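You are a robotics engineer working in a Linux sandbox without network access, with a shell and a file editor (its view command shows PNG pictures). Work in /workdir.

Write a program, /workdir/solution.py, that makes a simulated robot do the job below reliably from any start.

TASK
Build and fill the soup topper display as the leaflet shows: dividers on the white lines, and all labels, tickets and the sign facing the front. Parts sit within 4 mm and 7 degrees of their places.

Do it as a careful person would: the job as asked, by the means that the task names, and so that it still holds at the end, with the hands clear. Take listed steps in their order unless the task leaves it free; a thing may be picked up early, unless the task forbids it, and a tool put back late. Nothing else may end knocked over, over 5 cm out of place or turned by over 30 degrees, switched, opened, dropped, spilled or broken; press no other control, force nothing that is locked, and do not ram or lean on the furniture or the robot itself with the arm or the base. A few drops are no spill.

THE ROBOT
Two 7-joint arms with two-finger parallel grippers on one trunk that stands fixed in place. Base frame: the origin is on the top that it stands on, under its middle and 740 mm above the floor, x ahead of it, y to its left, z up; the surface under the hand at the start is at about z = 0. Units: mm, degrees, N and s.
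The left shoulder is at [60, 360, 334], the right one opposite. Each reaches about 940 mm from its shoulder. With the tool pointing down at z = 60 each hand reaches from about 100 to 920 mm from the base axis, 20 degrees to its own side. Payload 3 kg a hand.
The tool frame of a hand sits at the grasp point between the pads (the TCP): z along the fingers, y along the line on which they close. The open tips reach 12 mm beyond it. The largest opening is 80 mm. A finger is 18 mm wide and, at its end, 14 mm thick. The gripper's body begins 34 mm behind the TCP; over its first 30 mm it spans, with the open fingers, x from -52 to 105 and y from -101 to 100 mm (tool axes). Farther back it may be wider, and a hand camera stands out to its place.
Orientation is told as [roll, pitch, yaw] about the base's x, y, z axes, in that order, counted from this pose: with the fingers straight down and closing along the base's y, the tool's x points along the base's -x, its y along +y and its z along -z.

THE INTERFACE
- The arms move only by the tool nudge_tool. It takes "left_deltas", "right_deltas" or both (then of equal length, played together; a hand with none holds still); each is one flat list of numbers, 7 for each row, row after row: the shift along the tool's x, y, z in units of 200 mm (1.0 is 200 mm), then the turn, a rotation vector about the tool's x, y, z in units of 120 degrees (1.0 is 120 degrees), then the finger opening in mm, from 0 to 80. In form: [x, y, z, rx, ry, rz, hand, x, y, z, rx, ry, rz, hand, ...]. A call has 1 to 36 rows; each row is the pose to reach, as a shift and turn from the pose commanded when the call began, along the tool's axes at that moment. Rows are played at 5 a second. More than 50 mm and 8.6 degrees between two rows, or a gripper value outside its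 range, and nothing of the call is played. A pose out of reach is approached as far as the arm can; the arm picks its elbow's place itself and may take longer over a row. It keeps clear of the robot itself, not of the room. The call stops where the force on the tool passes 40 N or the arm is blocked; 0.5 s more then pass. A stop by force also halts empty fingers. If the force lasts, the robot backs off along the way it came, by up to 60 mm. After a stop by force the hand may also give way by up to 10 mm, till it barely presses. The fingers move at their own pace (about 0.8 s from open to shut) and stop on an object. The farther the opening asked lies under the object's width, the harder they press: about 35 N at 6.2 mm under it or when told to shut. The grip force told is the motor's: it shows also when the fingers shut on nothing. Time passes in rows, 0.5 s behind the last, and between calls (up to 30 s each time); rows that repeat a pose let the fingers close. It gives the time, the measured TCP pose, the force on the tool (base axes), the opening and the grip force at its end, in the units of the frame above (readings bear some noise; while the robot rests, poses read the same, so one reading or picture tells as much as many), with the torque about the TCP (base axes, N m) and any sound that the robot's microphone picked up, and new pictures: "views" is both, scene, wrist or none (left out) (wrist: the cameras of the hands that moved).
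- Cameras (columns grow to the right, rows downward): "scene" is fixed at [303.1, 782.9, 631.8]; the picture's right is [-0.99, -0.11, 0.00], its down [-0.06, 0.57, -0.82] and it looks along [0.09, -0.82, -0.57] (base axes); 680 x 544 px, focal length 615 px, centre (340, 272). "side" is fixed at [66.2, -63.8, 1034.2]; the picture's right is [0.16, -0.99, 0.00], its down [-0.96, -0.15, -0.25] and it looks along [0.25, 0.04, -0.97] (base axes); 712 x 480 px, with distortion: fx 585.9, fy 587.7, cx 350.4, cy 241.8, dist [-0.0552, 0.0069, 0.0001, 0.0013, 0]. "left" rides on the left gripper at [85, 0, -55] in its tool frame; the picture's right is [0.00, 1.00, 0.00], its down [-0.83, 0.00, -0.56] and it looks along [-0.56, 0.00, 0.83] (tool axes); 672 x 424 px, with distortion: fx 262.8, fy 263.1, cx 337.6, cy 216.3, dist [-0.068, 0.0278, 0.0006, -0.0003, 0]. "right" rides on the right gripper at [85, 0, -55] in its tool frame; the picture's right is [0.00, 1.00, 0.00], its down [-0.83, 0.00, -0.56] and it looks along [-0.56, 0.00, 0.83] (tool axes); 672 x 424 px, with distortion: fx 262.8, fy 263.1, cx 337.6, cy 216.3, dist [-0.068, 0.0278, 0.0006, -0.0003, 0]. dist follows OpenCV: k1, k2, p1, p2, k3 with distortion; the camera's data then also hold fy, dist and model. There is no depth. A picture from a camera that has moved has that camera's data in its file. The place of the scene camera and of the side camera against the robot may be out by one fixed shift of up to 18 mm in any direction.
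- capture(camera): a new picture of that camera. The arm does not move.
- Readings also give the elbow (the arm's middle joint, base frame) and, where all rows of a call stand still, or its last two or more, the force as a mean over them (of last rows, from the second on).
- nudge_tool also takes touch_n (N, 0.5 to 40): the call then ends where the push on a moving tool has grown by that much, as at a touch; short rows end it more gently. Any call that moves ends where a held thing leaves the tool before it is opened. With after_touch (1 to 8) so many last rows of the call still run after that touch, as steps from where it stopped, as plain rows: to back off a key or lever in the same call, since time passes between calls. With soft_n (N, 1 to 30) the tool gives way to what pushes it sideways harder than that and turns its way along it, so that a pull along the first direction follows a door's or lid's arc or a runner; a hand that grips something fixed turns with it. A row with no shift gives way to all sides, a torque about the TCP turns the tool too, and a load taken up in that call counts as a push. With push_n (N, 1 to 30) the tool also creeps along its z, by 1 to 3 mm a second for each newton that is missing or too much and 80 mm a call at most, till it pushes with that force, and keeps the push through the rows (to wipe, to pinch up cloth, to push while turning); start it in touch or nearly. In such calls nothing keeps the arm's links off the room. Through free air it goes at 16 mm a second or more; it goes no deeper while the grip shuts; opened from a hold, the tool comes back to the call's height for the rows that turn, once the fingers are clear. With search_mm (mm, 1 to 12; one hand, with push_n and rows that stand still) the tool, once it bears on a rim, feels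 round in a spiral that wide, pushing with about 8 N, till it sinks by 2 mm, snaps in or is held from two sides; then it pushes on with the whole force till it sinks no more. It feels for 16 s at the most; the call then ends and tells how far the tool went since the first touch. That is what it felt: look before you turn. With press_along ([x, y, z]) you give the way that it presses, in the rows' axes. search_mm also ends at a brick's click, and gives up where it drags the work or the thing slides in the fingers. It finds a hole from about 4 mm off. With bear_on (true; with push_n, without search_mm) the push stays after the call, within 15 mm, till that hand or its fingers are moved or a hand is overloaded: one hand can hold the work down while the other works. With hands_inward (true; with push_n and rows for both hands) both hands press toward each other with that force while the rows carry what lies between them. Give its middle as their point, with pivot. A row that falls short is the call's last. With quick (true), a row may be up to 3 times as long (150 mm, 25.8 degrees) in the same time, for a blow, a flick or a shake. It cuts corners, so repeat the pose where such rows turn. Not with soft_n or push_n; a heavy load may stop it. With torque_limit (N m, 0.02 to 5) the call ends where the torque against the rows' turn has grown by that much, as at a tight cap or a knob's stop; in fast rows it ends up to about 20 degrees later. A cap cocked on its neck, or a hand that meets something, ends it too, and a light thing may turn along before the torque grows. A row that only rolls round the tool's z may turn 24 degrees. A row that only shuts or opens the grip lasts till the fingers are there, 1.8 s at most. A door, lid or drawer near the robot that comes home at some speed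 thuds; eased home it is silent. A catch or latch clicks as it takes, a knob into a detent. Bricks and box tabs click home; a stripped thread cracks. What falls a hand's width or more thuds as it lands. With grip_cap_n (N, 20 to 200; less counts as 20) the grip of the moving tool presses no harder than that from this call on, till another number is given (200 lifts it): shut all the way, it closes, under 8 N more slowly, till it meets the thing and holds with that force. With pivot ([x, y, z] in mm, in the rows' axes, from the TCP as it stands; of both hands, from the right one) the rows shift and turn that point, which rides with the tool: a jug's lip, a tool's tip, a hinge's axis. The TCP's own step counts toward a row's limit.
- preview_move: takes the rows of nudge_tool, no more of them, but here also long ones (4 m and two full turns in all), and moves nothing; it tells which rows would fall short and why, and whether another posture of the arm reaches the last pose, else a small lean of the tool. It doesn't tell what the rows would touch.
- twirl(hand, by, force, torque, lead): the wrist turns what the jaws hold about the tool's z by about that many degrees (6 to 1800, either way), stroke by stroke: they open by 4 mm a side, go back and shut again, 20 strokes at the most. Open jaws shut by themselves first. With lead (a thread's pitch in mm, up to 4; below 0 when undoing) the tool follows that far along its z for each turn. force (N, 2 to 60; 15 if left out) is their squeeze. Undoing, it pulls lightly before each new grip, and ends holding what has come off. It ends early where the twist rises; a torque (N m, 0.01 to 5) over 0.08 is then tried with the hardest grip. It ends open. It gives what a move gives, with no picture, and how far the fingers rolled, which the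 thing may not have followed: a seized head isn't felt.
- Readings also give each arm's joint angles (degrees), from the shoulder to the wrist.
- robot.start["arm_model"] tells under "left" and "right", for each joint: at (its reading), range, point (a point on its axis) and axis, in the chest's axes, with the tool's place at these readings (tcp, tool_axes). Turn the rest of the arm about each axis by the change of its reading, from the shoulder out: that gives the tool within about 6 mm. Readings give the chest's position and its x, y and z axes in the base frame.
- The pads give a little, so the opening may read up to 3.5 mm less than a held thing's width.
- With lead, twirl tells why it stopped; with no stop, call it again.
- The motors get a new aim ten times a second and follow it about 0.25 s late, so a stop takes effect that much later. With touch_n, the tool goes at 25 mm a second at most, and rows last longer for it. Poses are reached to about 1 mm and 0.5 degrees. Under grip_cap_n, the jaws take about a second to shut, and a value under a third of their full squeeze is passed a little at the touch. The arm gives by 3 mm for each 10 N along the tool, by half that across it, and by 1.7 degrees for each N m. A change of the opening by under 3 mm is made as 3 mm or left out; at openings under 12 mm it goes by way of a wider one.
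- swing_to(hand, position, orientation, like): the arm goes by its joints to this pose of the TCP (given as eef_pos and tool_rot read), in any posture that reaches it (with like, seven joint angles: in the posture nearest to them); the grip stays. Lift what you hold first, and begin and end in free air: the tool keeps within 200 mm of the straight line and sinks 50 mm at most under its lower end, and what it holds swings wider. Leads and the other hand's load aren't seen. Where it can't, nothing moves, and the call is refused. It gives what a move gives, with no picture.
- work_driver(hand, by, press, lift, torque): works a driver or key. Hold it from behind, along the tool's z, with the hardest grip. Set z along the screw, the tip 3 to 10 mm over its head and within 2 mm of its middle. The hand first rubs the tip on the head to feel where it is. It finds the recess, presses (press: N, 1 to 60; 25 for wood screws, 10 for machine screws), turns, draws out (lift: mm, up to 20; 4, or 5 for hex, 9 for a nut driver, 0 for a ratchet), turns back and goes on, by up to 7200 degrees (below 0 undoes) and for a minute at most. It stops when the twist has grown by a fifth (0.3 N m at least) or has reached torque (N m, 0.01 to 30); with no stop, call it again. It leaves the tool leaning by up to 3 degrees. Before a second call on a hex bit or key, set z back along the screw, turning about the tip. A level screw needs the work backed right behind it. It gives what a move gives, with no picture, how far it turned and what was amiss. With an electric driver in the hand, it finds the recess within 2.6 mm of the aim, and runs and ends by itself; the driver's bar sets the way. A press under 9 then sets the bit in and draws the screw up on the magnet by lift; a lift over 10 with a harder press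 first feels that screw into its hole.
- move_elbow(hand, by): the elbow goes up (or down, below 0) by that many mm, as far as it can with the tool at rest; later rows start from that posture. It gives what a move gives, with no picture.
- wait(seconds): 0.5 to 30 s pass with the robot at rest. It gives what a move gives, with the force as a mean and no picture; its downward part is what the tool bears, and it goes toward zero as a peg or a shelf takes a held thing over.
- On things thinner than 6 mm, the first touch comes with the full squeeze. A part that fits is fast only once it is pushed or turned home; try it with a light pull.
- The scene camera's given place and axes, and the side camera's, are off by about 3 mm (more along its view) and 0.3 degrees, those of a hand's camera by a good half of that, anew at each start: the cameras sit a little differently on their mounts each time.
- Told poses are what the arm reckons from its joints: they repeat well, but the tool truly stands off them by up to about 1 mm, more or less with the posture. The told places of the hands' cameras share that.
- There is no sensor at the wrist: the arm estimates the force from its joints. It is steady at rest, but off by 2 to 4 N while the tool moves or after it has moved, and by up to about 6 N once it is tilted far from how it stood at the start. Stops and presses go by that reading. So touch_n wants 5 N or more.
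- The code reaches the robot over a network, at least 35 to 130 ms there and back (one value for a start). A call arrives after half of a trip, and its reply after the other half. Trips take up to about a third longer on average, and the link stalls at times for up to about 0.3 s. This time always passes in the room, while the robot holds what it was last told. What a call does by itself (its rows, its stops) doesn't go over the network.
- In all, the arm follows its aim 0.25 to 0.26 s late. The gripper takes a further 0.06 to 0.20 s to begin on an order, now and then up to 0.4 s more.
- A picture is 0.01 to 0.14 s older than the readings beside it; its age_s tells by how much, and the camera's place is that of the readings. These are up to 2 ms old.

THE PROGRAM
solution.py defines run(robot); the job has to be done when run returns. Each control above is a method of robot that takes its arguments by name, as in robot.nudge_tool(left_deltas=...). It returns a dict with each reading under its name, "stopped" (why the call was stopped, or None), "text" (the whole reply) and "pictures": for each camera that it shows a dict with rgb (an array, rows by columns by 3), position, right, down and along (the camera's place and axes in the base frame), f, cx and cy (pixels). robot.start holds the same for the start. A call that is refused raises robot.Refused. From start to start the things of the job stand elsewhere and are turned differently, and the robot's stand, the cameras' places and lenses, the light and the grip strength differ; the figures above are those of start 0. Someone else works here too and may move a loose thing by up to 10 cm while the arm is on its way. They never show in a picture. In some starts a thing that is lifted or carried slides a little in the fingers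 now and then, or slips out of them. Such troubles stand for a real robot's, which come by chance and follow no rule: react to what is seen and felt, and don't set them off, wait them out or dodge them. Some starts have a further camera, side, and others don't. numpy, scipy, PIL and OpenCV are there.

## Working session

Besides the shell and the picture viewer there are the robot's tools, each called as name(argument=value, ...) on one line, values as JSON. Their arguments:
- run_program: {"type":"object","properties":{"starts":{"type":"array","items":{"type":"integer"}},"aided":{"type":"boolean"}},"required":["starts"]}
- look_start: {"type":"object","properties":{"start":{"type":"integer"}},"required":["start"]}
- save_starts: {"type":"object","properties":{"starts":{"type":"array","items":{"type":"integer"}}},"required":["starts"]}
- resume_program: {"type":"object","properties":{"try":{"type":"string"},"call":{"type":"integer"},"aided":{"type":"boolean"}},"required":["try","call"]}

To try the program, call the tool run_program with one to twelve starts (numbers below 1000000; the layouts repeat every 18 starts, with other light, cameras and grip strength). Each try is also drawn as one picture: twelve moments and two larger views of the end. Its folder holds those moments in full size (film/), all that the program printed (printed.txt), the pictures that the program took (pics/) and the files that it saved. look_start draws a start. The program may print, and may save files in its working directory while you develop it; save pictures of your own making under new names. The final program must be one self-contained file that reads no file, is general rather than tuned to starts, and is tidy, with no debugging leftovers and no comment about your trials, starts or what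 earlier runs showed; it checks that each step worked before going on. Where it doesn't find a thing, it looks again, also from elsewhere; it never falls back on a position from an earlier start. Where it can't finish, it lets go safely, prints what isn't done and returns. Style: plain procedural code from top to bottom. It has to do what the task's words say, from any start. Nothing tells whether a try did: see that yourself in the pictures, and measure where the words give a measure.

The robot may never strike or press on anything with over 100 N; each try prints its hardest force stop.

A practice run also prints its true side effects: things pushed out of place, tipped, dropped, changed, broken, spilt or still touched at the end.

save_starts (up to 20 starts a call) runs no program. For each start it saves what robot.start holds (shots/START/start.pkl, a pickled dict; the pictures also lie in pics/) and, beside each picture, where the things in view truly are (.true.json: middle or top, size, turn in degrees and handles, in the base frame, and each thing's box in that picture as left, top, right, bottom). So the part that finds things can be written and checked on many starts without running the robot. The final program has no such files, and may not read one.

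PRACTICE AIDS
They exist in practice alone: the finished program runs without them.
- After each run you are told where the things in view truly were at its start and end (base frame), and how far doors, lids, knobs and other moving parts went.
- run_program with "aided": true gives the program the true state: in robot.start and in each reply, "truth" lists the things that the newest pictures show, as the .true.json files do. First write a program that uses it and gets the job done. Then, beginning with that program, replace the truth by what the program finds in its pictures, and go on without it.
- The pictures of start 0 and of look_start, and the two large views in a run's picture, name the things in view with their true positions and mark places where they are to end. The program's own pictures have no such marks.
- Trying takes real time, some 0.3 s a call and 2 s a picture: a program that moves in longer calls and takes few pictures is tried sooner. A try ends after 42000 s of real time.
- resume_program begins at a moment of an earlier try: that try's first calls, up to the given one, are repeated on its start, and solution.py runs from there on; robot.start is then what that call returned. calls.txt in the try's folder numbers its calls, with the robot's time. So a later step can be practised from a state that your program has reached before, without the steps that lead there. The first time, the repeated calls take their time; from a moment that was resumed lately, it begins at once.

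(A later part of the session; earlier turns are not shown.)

```bash
cd /workdir && cat dev/p4*.py
```

```text
# ---------------------------------------------------------------- seeing

STANDING = (25, 25, 0.8, 0.2, 0.2, 20)  # how far x, y, z and the three angles may be from the guess
FILL = {"wood": 15, "dark": 11, "paper": 31}  # pixels: print and small parts are closed over
BLUR = {"paper": 2.0, "white": 1.2}  # pixels: faint colours are taken from more of them


def grey_of(rgb):
    """The colour that grey has in a picture, which is mostly bench."""
    pixels = rgb[::4, ::4].reshape(-1, 3) + 1.0
    return np.median(pixels / pixels.mean(1, keepdims=True), 0)


def finger_solids(opening):
    """The parts of the hand that its camera sees."""
    inner = opening / 2
    return [box((-x, x), (side * (inner + y0), side * (inner + y1)), zs, step=100)
            for x, y0, y1, zs in ((10, 0, 15, (-9, 12.5)), (11, 3, 22, (-22, -8)), (12, 8, 30, (-40, -20)))
            for side in (1, -1)] + [box((-16, 16), (-100, 100), (-70, -34), step=100)]


def told_camera(picture):
    camera = frame(picture["position"])
    camera[:3, :3] = Rotation.from_matrix(np.c_[picture["right"], picture["down"], picture["along"]]).as_matrix()
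    return camera


def make_view(cell, hand, picture):
    told, opening = told_camera(picture), cell.readings[hand + "_grip_width"]
    grey = cell.grey.setdefault(hand, grey_of(picture["rgb"]))
    return Record(
        hand=hand, rgb=picture["rgb"], gain=np.float32(1 / (grey * np.median(picture["rgb"][::4, ::4]))),
        told=told, camera=told @ cell.correction[hand], tool=told @ np.linalg.inv(cell.mount[hand]),
        lens=(picture["f"], picture.get("fy", picture["f"]), picture["cx"] - 0.5, picture["cy"] - 0.5),
        dist=picture.get("dist", (0,) * 5), opening=opening, fingers=finger_solids(opening), evidence={})


def look(cell, hand):
    return make_view(cell, hand, cell.robot.capture(camera=hand)["pictures"][hand])


def project(view, points, camera=None):
    """Pixels of points in the base frame; points behind the camera land far outside."""
    camera = view.camera if camera is None else camera
    local = (points - camera[:3, 3]) @ camera[:3, :3]
    depth = np.maximum(local[..., 2], 1e-3)
    x, y = np.clip(local[..., 0] / depth, -3, 3), np.clip(local[..., 1] / depth, -3, 3)
    (fx, fy, cx, cy), (k1, k2, p1, p2, k3) = view.lens, view.dist
    r = x * x + y * y
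    scale = np.maximum(1 + r * (k1 + r * (k2 + r * k3)), 0.7)
    x, y = x * scale + 2 * p1 * x * y + p2 * (r + 2 * x * x), y * scale + p1 * (r + 2 * y * y) + 2 * p2 * x * y
    return np.stack([fx * x + cx, fy * y + cy], -1)


def sample(image, pixels, method=cv2.INTER_LINEAR):
    pixels = np.asarray(pixels, np.float32)
    return cv2.remap(image, pixels[..., 0], pixels[..., 1], method)


def evidence(view, colour):
    """For each pixel, from 0 to 1: how much it looks like the colour."""
    if colour not in view.evidence:
        rgb = cv2.GaussianBlur(view.rgb * view.gain, (0, 0), BLUR.get(colour, 0.8))
        hue, saturation, value = cv2.split(cv2.cvtColor(rgb, cv2.COLOR_RGB2HSV))
        warmth = (rgb[..., 0] - rgb[..., 2]) / (value + 0.01)
        if colour in HUES:
            middle, leeway, least = HUES[colour]
            terms = [(leeway - np.abs(wrap(hue - middle))) / 4, (saturation - least) / 0.1, (value - 0.12) / 0.08]
        elif colour == "paper":
            terms = [(warmth - 0.035) / 0.03, (0.16 - saturation) / 0.05, (value - 0.7) / 0.2]
        elif colour == "white":  # bright, or in shade warmer than the grey around it with its glow from other things
            grey = np.float32(saturation < 0.16)
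            glow = cv2.blur(grey * np.maximum(warmth, 0), (121, 121)) / (cv2.blur(grey, (121, 121)) + 0.15)
            terms = [(warmth - glow - 0.018) / 0.02 + np.maximum(value - 1.35, 0) / 0.2,
                     (0.22 - saturation) / 0.08, (value - 0.4) / 0.2]
        else:
            around = cv2.morphologyEx(value, cv2.MORPH_CLOSE, np.ones((45, 45)))
            terms = [(0.72 - value / (around + 0.01)) / 0.2, (0.85 - value) / 0.2, (0.25 - saturation) / 0.1]
        found = np.uint8(255 * np.prod(np.clip(np.array(terms) + 0.5, 0, 1), 0))
        filled = cv2.getStructuringElement(cv2.MORPH_ELLIPSE, (FILL.get(colour, 1),) * 2)
        view.evidence[colour] = cv2.morphologyEx(found, cv2.MORPH_CLOSE, filled)
    return view.evidence[colour] / np.float32(255)


def open_area(cell, view, thing, place):
    """1 where the picture can tell about a thing at that place, 0 where something else is in the way."""
    area = np.ones(view.rgb.shape[:2], np.float32)
    area[-24:] = 0
    eye = view.camera[:3, 3]
    covers = [(view.fingers, view.tool)]
    for other in others(cell, thing, cell.base, cell.block):
        nearer = np.linalg.norm(apply(other.pose, other.kind.middle) - eye) < np.linalg.norm(place - eye)
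        alike = other.kind.colour == thing.kind.colour or thing.kind is DIVIDER
        if alike or other.on is thing or (nearer and other is not cell.leaflet):
            covers.append((other.kind.solids, other.pose))
    for solids, pose in covers:
        for solid in solids:
            points = apply(pose, np.r_[solid.corners, solid.edges[:, :3]])
            points = points[(points - eye) @ view.camera[:3, 2] > 5]
            if len(points):
                hull = cv2.convexHull(np.int32(np.round(project(view, points))))
                cv2.fillConvexPoly(area, hull, 0)
                cv2.polylines(area, [hull], True, 0, 3)
    return area


def pixel_scale(view, points, normals):
    """How many pixels a square millimetre of surface covers at each point."""
    rays = view.camera[:3, 3] - points
    return np.maximum((rays * normals).sum(-1), 0) / np.linalg.norm(rays, axis=-1) ** 3 * view.lens[0] ** 2


def coverage(views, images, kind, poses, count=600):
    """For each pose, the sum of the images over the pixels that the thing's colour would cover."""
    spots, turned = kind.spots[:count], poses[:, :3, :3].transpose(0, 2, 1)
    points, normals = spots[:, :3] @ turned + poses[:, None, :3, 3], spots[:, 3:6] @ turned
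    total = sum(sample(image, project(view, points)) * pixel_scale(view, points, normals)
                for view, image in zip(views, images))
    return total @ spots[:, 6] * len(kind.spots) / len(spots)


def votes(cell, views, thing, place):
    """Images that are 1 on the thing's colour, -1 beside it, and 0 where nothing can be told."""
    return [(2 * evidence(view, thing.kind.colour) - 1) * open_area(cell, view, thing, place) for view in views]


def colour_match(cell, views, thing, pose):
    """The share of the thing's pixels that have its colour, and how many pixels can be seen."""
    spots, found, seen = thing.kind.spots, 0.0, 0.0
    points, normals = apply(pose, spots[:, :3]), spots[:, 3:6] @ pose[:3, :3].T
    for view in views:
        pixels, area = project(view, points)[None], open_area(cell, view, thing, apply(pose, thing.kind.middle))
        sizes = spots[:, 6] * pixel_scale(view, points, normals) * sample(area, pixels)[0]
        sizes *= in_sight(cell, view, thing, points)
        found, seen = found + sizes @ sample(evidence(view, thing.kind.colour), pixels)[0], seen + sizes.sum()
    return found / max(seen, 1.0), seen


def climb(views, images, kind, pose, anchor, steps, rounds=3):
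    """Shift and turn a pose about the anchor's axes, in ever finer steps, to the best coverage."""
    moves = grid(*[(0, -step, step) if step else (0,) for step in steps])
    for _ in range(rounds):
        for _ in range(8):
            shifts = frame(moves[:, :3], moves[:, 3:])
            poses = anchor @ shifts @ np.linalg.inv(anchor) @ pose
            scores = coverage(views, images, kind, poses)
            best = int(np.argmax(scores))
            pose, anchor = poses[best], anchor @ shifts[best]
            if best == 0:
                break
        moves = moves / 2
    return scores[best], pose


def best_turn(views, images, kind, pose):
    """The best of all turns of a thing about the vertical, each shifted to where it fits best."""
    for step in (max(8, kind.size.max() / 10), 3):
        centre = frame(apply(pose, kind.middle))
        moves = grid((0, -step, step), (0, -step, step), (0,), (0,), (0,), np.arange(0, 360, 15))
        poses = centre @ frame(moves[:, :3], moves[:, 3:]) @ np.linalg.inv(centre) @ pose
        pose = poses[np.argmax(coverage(views, images, kind, poses))]
        score, pose = climb(views, images, kind, pose, frame(apply(pose, kind.middle)), (step, step, 0, 0, 0, 8), 2)
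    return score, pose


def tumble(views, images, kind, pose, rounds):
    """Shift and turn a pose at random about every axis, ever less, to the best coverage."""
    chance, sizes = np.random.default_rng(1), np.array([4.0, 4, 5, 10, 10, 10])
    for _ in range(rounds):
        moves = chance.normal(size=(40, 6)) * sizes * np.linspace(0, 1.3, 40)[:, None]
        centre = frame(apply(pose, kind.heart))
        poses = centre @ frame(moves[:, :3], moves[:, 3:]) @ np.linalg.inv(centre) @ pose
        scores = coverage(views, images, kind, poses, 200)
        pose, sizes = poses[np.argmax(scores)], sizes * 0.93
    return scores.max(), pose


def likely_places(cell, views, thing, height, region, count):
    """The places in a region (least and most x and y) where the thing's colour gathers."""
    xs, ys = np.arange(*region[0], 5.0), np.arange(*region[1], 5.0)
    points = grid(xs, ys, (height,)).reshape(len(xs), len(ys), 3)
    found, seen = 0, 0
    for view in views:
        area, pixels = open_area(cell, view, thing, view.camera[:3, 3]), project(view, points)
        found = found + sample(evidence(view, thing.kind.colour) * area, pixels)
        seen = seen + sample(area, pixels)
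    share = cv2.GaussianBlur(np.float32(found / (seen + 0.5)), (0, 0), np.median(thing.kind.size) / 20)
    peaks = np.argwhere((share >= cv2.dilate(share, np.ones((7, 7)))) & (share > 0.08))
    return [points[i, j] for i, j in sorted(peaks, key=lambda p: -share[p[0], p[1]])[:count]]


def hidden(eye, points, solids, pose, grow):
    """Which points lie behind one of the solids, as seen from the eye."""
    eye, rays = (eye - pose[:3, 3]) @ pose[:3, :3], (points - eye) @ pose[:3, :3]
    covered = np.zeros(len(points), bool)
    for solid in solids:
        normals = solid.planes[:, :3]
        rate = rays @ normals.T
        rate[np.abs(rate) < 1e-9] = 1e-9
        reach = (solid.planes[:, 3] + grow - normals @ eye) / rate
        covered |= np.where(rate < 0, reach, 0).max(1) < np.minimum(np.where(rate > 0, reach, 1).min(1), 1)
    return covered


def in_sight(cell, view, thing, points):
    """Which points of a thing are in the picture, with nothing else before them."""
    height, width = view.rgb.shape[:2]
    pixels = project(view, points)
    keep = (pixels > 6).all(1) & (pixels < (width - 6, height - 8)).all(1)
    covers = [(view.fingers, view.tool, 0.5)] + [(other.kind.solids, other.pose, 1.2) for other in others(cell, thing)]
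    for solids, place, grow in covers:
        keep[keep] = ~hidden(view.camera[:3, 3], points[keep], solids, place, grow)
    return keep


def print_misfit(cell, views, thing, pose):
    """By how much the ink on a thing's front and back differs from the ink that this pose would show."""
    (x0, x1, y0, y1, z0, z1), error, total = thing.kind.bounds[0], 0.0, 50.0
    across, up = grid(np.linspace(-0.42, 0.42, 22), np.linspace(0.04, 0.96, 40)).T
    for side, patches in zip((-1, 1), thing.kind.prints):
        points = apply(pose, np.c_[np.full(len(up), side * x1), across * (y1 - y0), z0 + up * (z1 - z0)])
        wanted = np.zeros(len(up))
        for half, low, high, density in patches:
            wanted[(np.abs(across) < half) & (up > low) & (up < high)] = density
        for view in views:
            ray = view.camera[:3, 3] - points.mean(0)
            facing = side * pose[:3, 0] @ unit(ray)
            keep = in_sight(cell, view, thing, points)
            if facing > 0.25 and (keep & (wanted == 0)).sum() > 60:
                colours = sample(view.rgb * view.gain, project(view, points[keep])[None])[0]
                plain = np.median(colours[wanted[keep] == 0], 0)
                ink = np.clip(1.5 * np.abs(colours - plain).sum(1) / (plain.sum() + 0.3), 0, 1)
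                weight = (facing * 200 / np.linalg.norm(ray)) ** 2
                error += weight * np.sum((ink - wanted[keep]) ** 2 - (ink - ink.mean()) ** 2)
                total += weight * keep.sum()
    return error / total


def outline(cell, view, thing, pose):
    """The edge points of a thing that the view can show, each with its lit side to the left.

    Of a held thing, which is close to the camera, the creases between its faces count too."""
    edges, eye = thing.kind.edges.copy(), view.camera[:3, 3]
    points = apply(pose, edges[:, :3])
    rays = unit(eye - points) @ pose[:3, :3]
    first = ((edges[:, 6:9] * rays).sum(1) > 0.02) & (edges[:, 12] > 0)
    second = ((edges[:, 9:12] * rays).sum(1) > 0.02) & (edges[:, 13] > 0)
    crease = first & second & ((edges[:, 6:9] * edges[:, 9:12]).sum(1) < 0.5) & (thing.hand == view.hand)
    upper = edges[:, 9:12] @ pose[2, :3] > edges[:, 6:9] @ pose[2, :3]
    edges[np.where(crease, upper, second), 3:6] *= -1
    keep = (first != second) | crease
    keep[keep] = ~hidden(eye, points[keep], thing.kind.solids, pose, -0.5)
    keep[keep] = in_sight(cell, view, thing, points[keep])
    return edges[keep]


def edge_normals(view, edges, pose):
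    points = apply(pose, edges[:, :3])
    pixels = project(view, points)
    along = unit(project(view, points + 0.1 * edges[:, 3:6] @ pose[:3, :3].T) - pixels)
    return pixels, along, np.c_[-along[:, 1], along[:, 0]]


def edge_slopes(view, edges, pose, offsets):
    """How steeply the tint falls off at each offset, in steps of half a pixel, across each edge point."""
    pixels, along, normal = edge_normals(view, edges, pose)
    lines = pixels[:, None] + normal[:, None] * offsets[None, :, None]
    image = view.rgb * view.gain
    profile = sum(sample(image, lines + k * along[:, None], cv2.INTER_CUBIC) for k in (-1, 0, 1)) / 3
    return pixels, normal, -2 * gaussian_filter1d((profile * edges[:, None, 14:17]).sum(-1), 1.2, axis=1, order=1)


def edge_weights(slope):
    """From 0 to 1: how much of an edge a slope is; one that is darker on its lit side counts half."""
    return np.clip(slope / 0.1, 0, 1) + np.clip(-slope / 0.2, 0, 0.5)


def find_edges(view, edges, pose, reach, either=False):
    """Search across each edge point; gives the pixels found, the normals there and their weights.

    With either, edges that are darker on their lit side are found too."""
    offsets = np.arange(-reach - 2.5, reach + 2.51, 0.5)
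    pixels, normal, slope = edge_slopes(view, edges, pose, offsets)
    size = np.maximum(slope, -0.5 * slope) if either else slope
    peaks = np.where(size >= maximum_filter1d(size, 3, axis=1), size, 0)
    best = (peaks * np.exp(-0.5 * (offsets / reach) ** 2))[:, 4:-4].argmax(1) + 4
    rows = np.arange(len(edges))
    before, peak, after = size[rows, best - 1], peaks[rows, best], size[rows, best + 1]
    offset = offsets[best] + np.clip(0.25 * (before - after) / np.minimum(before - 2 * peak + after, -1e-6), -0.3, 0.3)
    return pixels + normal * offset[:, None], normal, np.where(peak > 0.025, edge_weights(slope[rows, best]), 0)


def fit(cell, views, thing, guess, spread, anchor=None, reaches=(6, 4, 2.5, 1.5, 1.5), start=np.zeros(6)):
    """Fit a thing's edges to the pictures; gives its pose and the share of its edges that were found.

    spread tells how far it may be from the guess, along and about the axes of the anchor.
    A seventh unknown is by how many pixels blur makes the lit faces swell."""
    anchor = frame(guess[:3, 3]) if anchor is None else anchor
    local = np.linalg.inv(anchor) @ guess
    state, prior, support = np.r_[start, 0.0], 1 / np.square([*spread, 0.5]), 0.0
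    for k, reach in enumerate(reaches):
        trials = state[:6] + np.r_[np.zeros((1, 6)), 0.01 * np.eye(6)]
        trials = anchor @ frame(trials[:, :3], trials[:, 3:]) @ local
        if k % 2 == 0:
            outlines = [(view, outline(cell, view, thing, trials[0])) for view in views]
            outlines = [(view, edges) for view, edges in outlines if len(edges)]
        if sum(len(edges) for _, edges in outlines) < 6:
            return guess, 0.0
        errors, weights = [], []
        for view, edges in outlines:
            pixels, normal, weight = find_edges(view, edges, trials[0], reach, thing.hand == view.hand)
            errors.append([((project(view, apply(trial, edges[:, :3])) - pixels) * normal).sum(1) for trial in trials])
            weights.append(weight)
        errors, weights = np.hstack(errors), np.concatenate(weights)
        slopes = np.c_[(errors[1:] - errors[0]).T / 0.01, np.ones(len(weights))]
        errors, step = errors[0] + state[6], np.zeros(7)
        for scale in (reach, reach / 2, reach / 4, reach / 4):
            trust = weights / (1 + ((errors + slopes @ step) / scale) ** 2) / 0.5 ** 2
            step = -np.linalg.solve(slopes.T * trust @ slopes + np.diag(prior), slopes.T * trust @ errors + prior * state)
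        state += step
        worth = np.concatenate([edges[:, 17] for _, edges in outlines])
        support = (worth * np.minimum(1.2 * weights, 1)) @ (np.abs(errors + slopes @ step) < 1) / worth.sum()
    fit.swell = state[6]  #dev
    return anchor @ frame(state[:3], state[3:6]) @ local, support


def best_shifts(cell, view, thing, guess, anchor, axes):
    """For a grid of shifts and turns about the anchor's axes: how well the edges then meet the picture's."""
    edges, offsets, moves = outline(cell, view, thing, guess), np.arange(-60, 60.1, 0.5), grid(*axes)
    if len(edges) < 6:
        return moves[:1]
    pixels, normal, slope = edge_slopes(view, edges, guess, offsets)
    strength = gaussian_filter1d(edge_weights(slope), 2.5, axis=1) * edges[:, 17:18]
    poses = anchor @ frame(moves[:, :3], moves[:, 3:]) @ np.linalg.inv(anchor) @ guess
    moved = project(view, edges[:, :3] @ poses[:, :3, :3].transpose(0, 2, 1) + poses[:, None, :3, 3])
    index = np.clip(np.round(2 * (((moved - pixels) * normal).sum(-1) - offsets[0])), 0, len(offsets) - 1)
    scores = strength[np.arange(len(edges)), index.astype(int)].sum(1)
    best = []
    for _ in range(3):
        best.append(moves[np.argmax(scores)])
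        scores[np.linalg.norm(moves - best[-1], axis=1) < 3] = 0
    return best


def search(cell, views, thing, region, count):
    """The upright pose on the bench that explains the pictures best."""
    best = (0.0, None)
    height = np.average(thing.kind.spots[:, 2], weights=thing.kind.spots[:, 6])
    for place in likely_places(cell, views, thing, height, region, count):
        images, pose = votes(cell, views, thing, place), frame((*place[:2], 0))
        if thing.kind is LEAFLET:
            found = climb(views, images, thing.kind, pose, frame(place), (30, 30, 0, 0, 0, 6), 4)
        else:
            found = best_turn(views, images, thing.kind, pose)
        best = max(best, found, key=lambda pair: pair[0])
    return best[1]


def same_place(kind, first, second):
    """Whether a thing's coloured part takes up about the same room in two poses."""
    first, second = [apply(pose, kind.solids[0].corners) for pose in (first, second)]
    return cKDTree(first).query(second)[0].max() < 8


def search_all_ways(cell, views, thing, region, guesses):
    """The few poses, standing, lying or leaning, in which a thing covers its colour in the pictures best."""
    kind, starts = thing.kind, list(guesses)
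    turns = np.tile(np.eye(4), (500, 1, 1))
    turns[:, :3, :3] = Rotation.random(500, 2).as_matrix()
    turns = turns @ frame(-kind.heart)
    for height in (5, 20, 35, 55, 80, 110):
        for place in likely_places(cell, views, thing, height, region, 2):
            poses = frame(place) @ turns
            scores = coverage(views, votes(cell, views, thing, place), kind, poses, 100)
            starts += list(poses[np.argsort(-scores)[:2]])
    for rounds, count in ((8, 10), (30, 5)):
        found = [tumble(views, votes(cell, views, thing, apply(pose, kind.heart)), kind, pose, rounds)
                 for pose in starts]
        starts = []
        for score, pose in sorted(found, key=lambda pair: -pair[0]):
            if score > 0 and len(starts) < count and not any(same_place(kind, pose, other) for other in starts):
                starts.append(pose)
    return starts
```

```bash
cd /workdir && cat dev/dry.py dev/rec.py dev/ed.py dev/lg.sh dev/ev.sh dev/calls.py dev/mk.py dev/exp_drop.py; cat dev/off.py
```

```text
# planner dry run: perfect perception, no physics, rough IK
import off; from off import *
import cam
from scipy.spatial.transform import Rotation as Rot
def fk(m,q):
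    T=np.eye(4); ax=[];pt=[]
    for a,p,d in zip(m['axis'],m['point'],np.subtract(q,m['at'])):
        a=np.array(a);p=np.array(p); ax.append(T[:3,:3]@a); pt.append(apply(T,p))
        M=np.eye(4); M[:3,:3]=Rot.from_rotvec(a*d,degrees=True).as_matrix(); M[:3,3]=p-M[:3,:3]@p; T=T@M
    E=np.eye(4); E[:3,:3]=np.array(m['tool_axes']).T; E[:3,3]=m['tcp']; return T@E,np.array(ax),np.array(pt)
def ik(m,q,goal):
    goal=frame((0,0,-334))@goal; lo,hi=np.array(m['range']).T; q=np.array(q,float)
    for it in range(25):
        T,ax,pt=fk(m,q); e=np.r_[goal[:3,3]-T[:3,3],200*Rot.from_matrix(goal[:3,:3]@T[:3,:3].T).as_rotvec()]
        if np.linalg.norm(e)<.5 and it>2: return q,True
        J=np.c_[np.cross(ax,T[:3,3]-pt),200*ax].T; P=J.T@np.linalg.inv(J@J.T+30*np.eye(6))
        g=np.cross(ax,pt[3]-pt)[:,2]*(np.arange(7)<3)/1500-np.radians(np.maximum(0,q-hi+12)-np.maximum(0,lo+12-q))
        q=np.clip(q+np.degrees(np.clip(P@e+(np.eye(7)-P@J)@g*(it<3),-.3,.3)),lo,hi)
    return q,np.linalg.norm(e)<4
class Fake:
    class Refused(Exception): pass
    def __init__(s,k): s.start=cam.start(k); s.r=dict(s.start); s.truth=None; s.n=0; s.cell=None; s.w={'left':0,'right':0}
    def play(s,kw):
        h='left' if 'left_deltas' in kw else 'right'; T=tool_at([*s.r[h+'_eef_pos'],*s.r[h+'_tool_rot']]); q=s.r[h+'_joint angles']; bad=[]
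        for k,row in enumerate(np.reshape(kw[h+'_deltas'],(-1,7))):
            L=np.eye(4); L[:3,3]=row[:3]*200; L[:3,:3]=Rot.from_rotvec(row[3:6]*120,degrees=True).as_matrix(); G=T@L
            q,ok=ik(s.start['arm_model'][h],q,G)
            if not ok: bad.append((k,np.int32(q).tolist()))
        return h,G,q,row[6],bad
    def preview_move(s,**kw):
        bad=s.play(kw)[4]; return {'text':'fall short %s'%bad[:1] if bad else 'ok'}
    def nudge_tool(s,**kw):
        h,G,q,w,bad=s.play(kw); s.n+=1
        if bad: print('   (out of reach',h,np.int32(G[:3,3]),bad[0],')')
        if 'grip_cap_n' in kw: s.w[h]=s.width
        elif w>0: s.w[h]=0
        s.r={**s.r,h+'_eef_pos':G[:3,3],h+'_tool_rot':Rot.from_matrix((G@DOWN)[:3,:3]).as_euler('xyz',degrees=True),h+'_joint angles':q,h+'_grip_width':max(w,s.w[h]),'stopped':None,h+'_elbow':fk(s.start['arm_model'][h],q)[2][3]+(0,0,334)}
        return s.r
    def swing_to(s,hand,position,orientation,like):
        s.r={**s.r,hand+'_joint angles':np.array(like),hand+'_eef_pos':position,hand+'_tool_rot':orientation}; return s.r
def setup(cell,k):
    T=cam.truth(k); P=lambda t:frame((*t['centre'][:2],0),(0,0,t['yaw']+90)); get=lambda w:[t for t in T if w in t['name']]
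    d=get('divider'); base=get('display base') or [{'centre':[{0:368}.get(k,0),8],'yaw':-90}]
    put(cell,cell.base,frame((*BASES[k],0))); cell.bench_middle=np.array(BASES[k],float)
    put(cell,cell.block,frame((*np.mean([t['centre'][:2] for t in d],0),0),(0,0,d[0]['yaw']+90))); put(cell,cell.leaflet,P(get('leaflet')[0]))
    for n in PRODUCTS:
        for th,t in zip([x for x in cell.things if x.name==n],get(n.split()[0])): put(cell,th,P(t))
    parts=[(new_thing('divider',DIVIDER),p) for p in RAILS]+[(new_thing('sign',SIGN),STAND)]
    parts+=[(new_thing(c+' ticket',TICKETS[c]),p) for c,p in zip(('red','green','yellow'),HOLDERS)]
    for th,pl in parts: th.on,th.place=cell.block,pl; put(cell,th,cell.block.pose@pl); cell.things.append(th)
    for th in cell.things:
        if th.pose is None: print('   (no truth for',th.name,')'); put(cell,th,frame((BASES[k][0]+200,BASES[k][1]-450,0)))
    return True
import json,os
BASES={}
for k in range(18):
    b=[t for t in cam.truth(k) if 'display base' in t['name']]
    BASES[k]=b[0]['centre'][:2] if b else None
BASES.update({int(k):v for k,v in json.load(open('/workdir/dev/bases.json')).items()} if os.path.exists('/workdir/dev/bases.json') else {})
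def blind(R,out):
    off.look=lambda c,h:Record(camera=np.eye(4))
    for n in ('locate','locate_load'): setattr(off,n,lambda *a,**kw:None)
    off.locate_carrier=lambda c,v,t:t.pose; off.outline=lambda *a:[]; off.check_around=lambda *a:True
    def pk(cell,plan,f=pick_up):
        g=seat_pose(plan.seat); out.append('%s%s%s/%d%s'%(plan.hand[0].upper(),plan.thing.name[:3],'>lift' if plan.seat.carrier is IN_THE_AIR else '' if plan.seat.carrier is cell.base else '>aside',round(plan.take.stations[2][4]),'e' if plan.grip.width==32 else '')); return f(cell,plan)
    def gr(cell,hand,thing,grip,pose,f=grasp): R.width=grip.width; return f(cell,hand,thing,grip,pose)
    def la(cell,t,b,n,f=look_around):
        w=cell.working; v=f(cell,t,b,n); out.append('(%d views)'%len(v)) if len(v)<n else out.append('(sw)') if w!=cell.working else 0; return v
    off.pick_up=pk; off.grasp=gr; off.look_around=la
    def rc(cell,*a,f=draw_up): sys.exc_info()[1] and out.append('SETBACK(%s)'%sys.exc_info()[1]); return f(cell,*a)
    if __name__=='__main__': off.draw_up=rc
    off.feel_to=lambda c,h,t,step,force=7,f=feel_to: 0 if step==1 else f(c,h,t,step,force)
if __name__=='__main__':
  off.VERB='v' in sys.argv
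  for k in [int(a) for a in sys.argv[1:] if a!='v']:
    R=Fake(k); t0=time.time(); out=[]
    off.take_stock=lambda c:setup(c,k); blind(R,out)
    try: off.run(R)
    except Exception: import traceback; traceback.print_exc()
    print(k,' '.join(out),'%ds'%(time.time()-t0),flush=True)
# development only: records every call of a try
import pickle as _pickle, time as _time
class _Rec:
    def __init__(s, robot):
        s._r=robot; s.start=robot.start; s.Refused=robot.Refused; s._f=open('rec.pkl','wb'); s.n=0; s.truth=robot.start.get('truth'); s._put('start',{},robot.start)
    def _put(s,name,kw,r):
        if isinstance(r,dict) and r.get('pictures'):
            r=dict(r); r['pictures']={k:{**p,'rgb':cv2.imencode('.png',p['rgb'],[cv2.IMWRITE_PNG_COMPRESSION,1])[1]} for k,p in r['pictures'].items()}
        _pickle.dump((name,kw,r),s._f); s._f.flush()
    def __getattr__(s,name):
        def call(**kw):
            try: r=getattr(s._r,name)(**kw)
            except s.Refused as e:
                s._put(name,kw,'refused: '+str(e)); log('REFUSED',name,str(e)[:200]); raise
            s.n+=1
            if r.get('truth'): s.truth=r['truth']
            s._put(name,kw,r)
            if r.get('stopped'): log('   stop:',r['stopped'][:150])
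            for l in r['text'].split('\n'):
                if name!='preview_move' and ('reach' in l or 'hear' in l or 'sound' in l.lower()): log('   text:',l[:200])
            return r
        return call
_log=[None,None]
def log(*a):
    if _log[0] is None: _log[0]=open('log.txt','w')
    a=[np.round(x,1).tolist() if isinstance(x,(np.ndarray,float)) else x for x in a]
    print('[%d]'%(_log[1].n if _log[1] else 0),*a,file=_log[0],flush=True)
_run=run
def run(robot):
    import traceback
    _log[1]=_Rec(robot); t=_time.process_time()
    try: _run(_log[1])
    except Exception:
        log(traceback.format_exc()); print(traceback.format_exc()[-400:])
    log('cpu',_time.process_time()-t)
def yaw(p): return float(np.degrees(np.arctan2(p[1,0],p[0,0])))
def vec(T): return np.r_[T[:3,3],Rotation.from_matrix(T[:3,:3]).as_rotvec(degrees=True)]
def err(cell,thing,pose):
    T=getattr(cell.robot,'truth',None) or []; w=thing.name.split(); c=apply(pose,thing.kind.middle)
    T=[t for t in T if w[0] in t['name'] and w[-1] in t['name']]
    if not T: return ''
    t=min(T,key=lambda t:np.linalg.norm(t['centre']-c)); d=wrap(yaw(pose)-t['yaw']-90)
    if thing.kind is DIVIDER: d=wrap(2*d)/2
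    return 'ERR %s %.1f tilt %.1f/%s'%(np.round(c-t['centre'],1).tolist(),d,np.degrees(np.arccos(min(1,pose[2,2]))),t['tilt'])
def _snap(name):
    f=globals()[name]
    def g(cell,views,thing,*a,**k):
        view=views[-1] if isinstance(views,list) else views
        ix=lambda t:None if t is None else [o is t for o in cell.things].index(True)
        st=dict(things=[(t.name,t.pose,ix(t.on),t.place,t.hand,t.in_tool,t.grip and dict(vars(t.grip)),{q:getattr(t,q) for q in ('last_pose',) if hasattr(t,q)}) for t in cell.things],thing=ix(thing),
                correction=dict(cell.correction),grey=dict(cell.grey),hand=view.hand,bench=cell.bench_middle,args=(a,k),views=[(v.number,v.camera) for v in (views if isinstance(views,list) else [views])])
        _log[1]._put('snap:'+name,st,None)
        return f(cell,views,thing,*a,**k)
    globals()[name]=g
for _n in ('locate','locate_load','find_anyhow'): _snap(_n)
_look=look
def look(cell,hand):
    v=_look(cell,hand); v.number=_log[1].n; return v
import glob,re
def _p(f):
    g=glob.glob('/workdir/dev/'+f+'_*.py'); return g[0] if g else '/workdir/dev/'+f
def sub(f,a,b,n=1):
    f=_p(f); s=open(f).read(); assert s.count(a)>=1,(f,a); assert n==0 or s.count(a)==n,(f,a,s.count(a)); open(f,'w').write(s.replace(a,b))
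def func(f,name,new):
    f=_p(f); s=open(f).read(); a=s.index('def '+name+'(')
    body=s[a:]; k=re.search(r'\n\n\n(?=\S)',body); end=a+k.start() if k else len(s.rstrip('\n'))
    open(f,'w').write(s[:a]+new.strip('\n')+s[end:])
#!/bin/bash
grep -v "stop: stopped in row.*changed by as much\|move ended\|pads " /workdir/runs/$1/log.txt | sed 's/-0\.0\b/0/g; s/\.0\b//g; s/, /,/g; s/  */ /g' | cut -c1-${2:-200}
#!/bin/bash
# events of a run
/workdir/dev/lg.sh $1 400 | grep "SLIP\|PASS\|SWUNG\|Not done\|SLID\|refound\|SETBACK\|STAND\|not there\|aside\|put away\|AGAIN\|stop:.*\(limit\|block\|left the\)\|DRAG\|dragged\|searched\|Error\|gripped\|REFUSED" | grep -v "left the fingers" | sed 's/stop: stopped in row/stop/; s/(the readings.*//; s/ the force on the tool passed its limit//' | uniq -f1 | cut -c1-${2:-130}
import sys,numpy as np
from load import load
R=[r for r in load(sys.argv[1],False)[1:] if not r[0].startswith('snap') and isinstance(r[2],dict)]
a,b=int(sys.argv[2]),int(sys.argv[3]); w=sys.argv[4] if len(sys.argv)>4 else None
for i in range(a,b+1):
    n,kw,r=R[i-1]
    h='left' if 'left_deltas' in kw or kw.get('camera')=='left' else 'right'
    rows=len(kw.get(h+'_deltas',[]))//7
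    print(i,n[:5],h,rows,{k:v for k,v in kw.items() if 'deltas' not in k and k!='camera'},*[r.get(k) for k in ('time_s',h+'_eef_pos',h+'_tool_rot',h+'_grip_width',h+'_grasp_force',h+'_ft_force')] if n!='capture' else '',(r.get('stopped') or '')[:70])
    if w and r.get('truth') and n=='capture': print('     ',[(t['centre'],t['yaw'],t['tilt']) for t in r['truth'] if w in t['name']])
import glob,sys
src='\n\n'.join(open(f).read() for f in sorted(glob.glob('/workdir/dev/p[0-9]_*.py')))+'\n\n'+open(sys.argv[1]).read()+'\n\n'+open('/workdir/dev/rec.py').read()
open('/workdir/solution.py','w').write(src); compile(src,'solution.py','exec')
# experiment: lets go of things in mid-air on purpose, to practise the recovery
P_DROP=0.5; SEED=1
_grasp=grasp; _new_cell=new_cell; _st={}
def grasp(cell,hand,thing,grip,pose):
    ok=_grasp(cell,hand,thing,grip,pose)
    g=_st['rng']; _st['fuse']=g.uniform(15,420) if ok and not hasattr(thing,'dropped') and g.random()<P_DROP else np.inf
    return ok
class _Dropper:
    def __init__(s,r,cell): s._r=r; s._c=cell
    def __getattr__(s,n): return getattr(s._r,n)
    def nudge_tool(s,**kw):
        h='left' if 'left_deltas' in kw else 'right'; t=held_by(s._c,h)
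        if t is not None and len(kw)==1 and _st['fuse']<np.inf:
            rows=np.reshape(kw[h+'_deltas'],(-1,7)).copy(); d=np.cumsum(np.linalg.norm(np.diff(np.r_[np.zeros((1,3)),rows[:,:3]*200],axis=0),axis=1))
            if d[-1]>_st['fuse']:
                k=int(np.argmax(d>_st['fuse'])); rows[k:,6]=min(80,t.grip.width+14); rows=rows[:k+3]; kw={h+'_deltas':rows.ravel().tolist()}; t.dropped=1; _st['fuse']=np.inf
            else: _st['fuse']-=d[-1]
        return s._r.nudge_tool(**kw)
def new_cell(robot):
    cell=_new_cell(robot); cell.robot=_Dropper(robot,cell); _st['fuse']=np.inf
    _st['rng']=np.random.default_rng([SEED,int(robot.start['pictures']['left']['rgb'].sum())]); return cell
import sys,time; sys.path.insert(0,'/workdir/dev')
import glob as _g
for _f in sorted(_g.glob('/workdir/dev/p[0-9]_*.py')): exec(compile(open(_f).read(),_f,'exec'))
from load import load
from cam import truth
def mkcell(start):
    cell=SimpleNamespace(readings=start,grey={},correction={h:np.eye(4) for h in SIDE},mount={},opening={'left':80,'right':80},shoulder={'left':np.array([60,360,334.]),'right':np.array([60,-360,334.])})
    for h in SIDE: cell.mount[h]=np.linalg.inv(tool_now(cell,h))@told_camera(start['pictures'][h])
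    cell.base,cell.block,cell.leaflet=new_thing('base',BASE),new_thing('block',BLOCK),new_thing('leaflet',LEAFLET)
    cell.things=[cell.base,cell.block,cell.leaflet,new_thing('mast',MAST,np.eye(4))]+[new_thing('foot',ARM_FOOT,frame((60,y,0))) for y in (360,-360)]
    return cell
def views_of(cell,R):
    V=[]
    for n,kw,r in R:
        if n=='capture': V.append(make_view(cell,kw['camera'],r['pictures'][kw['camera']])); V[-1].truth=r.get('truth')
        elif isinstance(r,dict) and 'left_eef_pos' in r: cell.readings=r
    return V
def yaw(p): return float(np.degrees(np.arctan2(p[1,0],p[0,0])))
def draw(cell,v,things=None,z=2,allc=False):
    im=cv2.resize(np.clip((v.rgb*v.gain)[...,::-1]*125,0,255).astype(np.uint8),None,fx=z,fy=z,interpolation=cv2.INTER_CUBIC)
    for t in things or others(cell):
        P=t.kind.cloud if t.kind.colour is None else outline(cell,v,t,t.pose)[:,:3]
        for a in project(v,apply(t.pose,P)):
            if abs(a).max()<2000: cv2.circle(im,tuple(np.int32(((a+.5)*z-.5)*16)),12,(255,255,0),-1,cv2.LINE_AA,4)
    return im[::-1,::-1]
def log(*a):
    if VERB: print(*[np.round(x,1).tolist() if isinstance(x,(np.ndarray,float)) else x for x in a])
VERB=False
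_src=open('/workdir/dev/rec.py').read(); exec(_src[_src.index('def vec'):_src.index('def _snap')])
KINDS={'base':BASE,'block':BLOCK,'leaflet':LEAFLET,'mast':MAST,'arm foot':ARM_FOOT,'divider':DIVIDER,'sign':SIGN,**PRODUCTS,**{c+' ticket':k for c,k in TICKETS.items()}}
def snaps(run,which=None):
    """yields (call number, function, cell, view, thing) as they stood when the function was called"""
    R=load(run); n=0; start=R[0][2]; rd=start; pic={}; tr=None; shots={}
    for name,kw,r in R[1:]:
        if name.startswith('snap:'):
            if which and name[5:]!=which: continue
            cell=new_cell(SimpleNamespace(start=start,truth=tr)); cell.readings=rd
            cell.correction,cell.grey,cell.bench_middle=kw['correction'],kw['grey'],kw['bench']
            cell.things=[new_thing(t[0],KINDS[t[0]],t[1]) for t in kw['things']]
            for th,t in zip(cell.things,kw['things']):
                th.on=None if t[2] is None else cell.things[t[2]]; th.place,th.hand,th.in_tool,th.grip=t[3:7]; th.grip=Record(**th.grip) if isinstance(th.grip,dict) else th.grip
                for q,v in t[7].items(): setattr(th,q,v)
            cell.base,cell.block,cell.leaflet=cell.things[:3]; cell.args=kw['args']
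            cell.views=[]
            for m,camera in kw.get('views',[]):
                cell.readings=shots[m][1]; cell.views.append(make_view(cell,*list(shots[m][0].items())[0])); cell.views[-1].camera=camera
            cell.readings=rd
            yield n,name[5:],cell,make_view(cell,kw['hand'],pic[kw['hand']]),cell.things[kw['thing']]
        elif isinstance(r,dict):
            n+=1; tr=r.get('truth') or tr
            if name=='capture': pic.update(r['pictures']); shots[n]=(r['pictures'],rd)
            elif 'left_eef_pos' in r: rd=r
def crop(im,view,pts,z=2,m=40):
    H,W=im.shape[:2]; p=(project(view,pts)+.5)*z; p=np.c_[W-p[:,0],H-p[:,1]]
    a=np.clip(np.int32(p.min(0)-m),0,None); b=np.int32(p.max(0)+m); return im[a[1]:b[1],a[0]:b[0]]
def sheet(name,ims,cols):
    H=max(i.shape[0] for i in ims);W=max(i.shape[1] for i in ims)
    o=np.zeros(((len(ims)+cols-1)//cols*H,cols*W,3),np.uint8)
    for k,i in enumerate(ims): o[k//cols*H:k//cols*H+i.shape[0],k%cols*W:k%cols*W+i.shape[1]]=i
    cv2.imwrite('/workdir/view/'+name+'.png',o)
```

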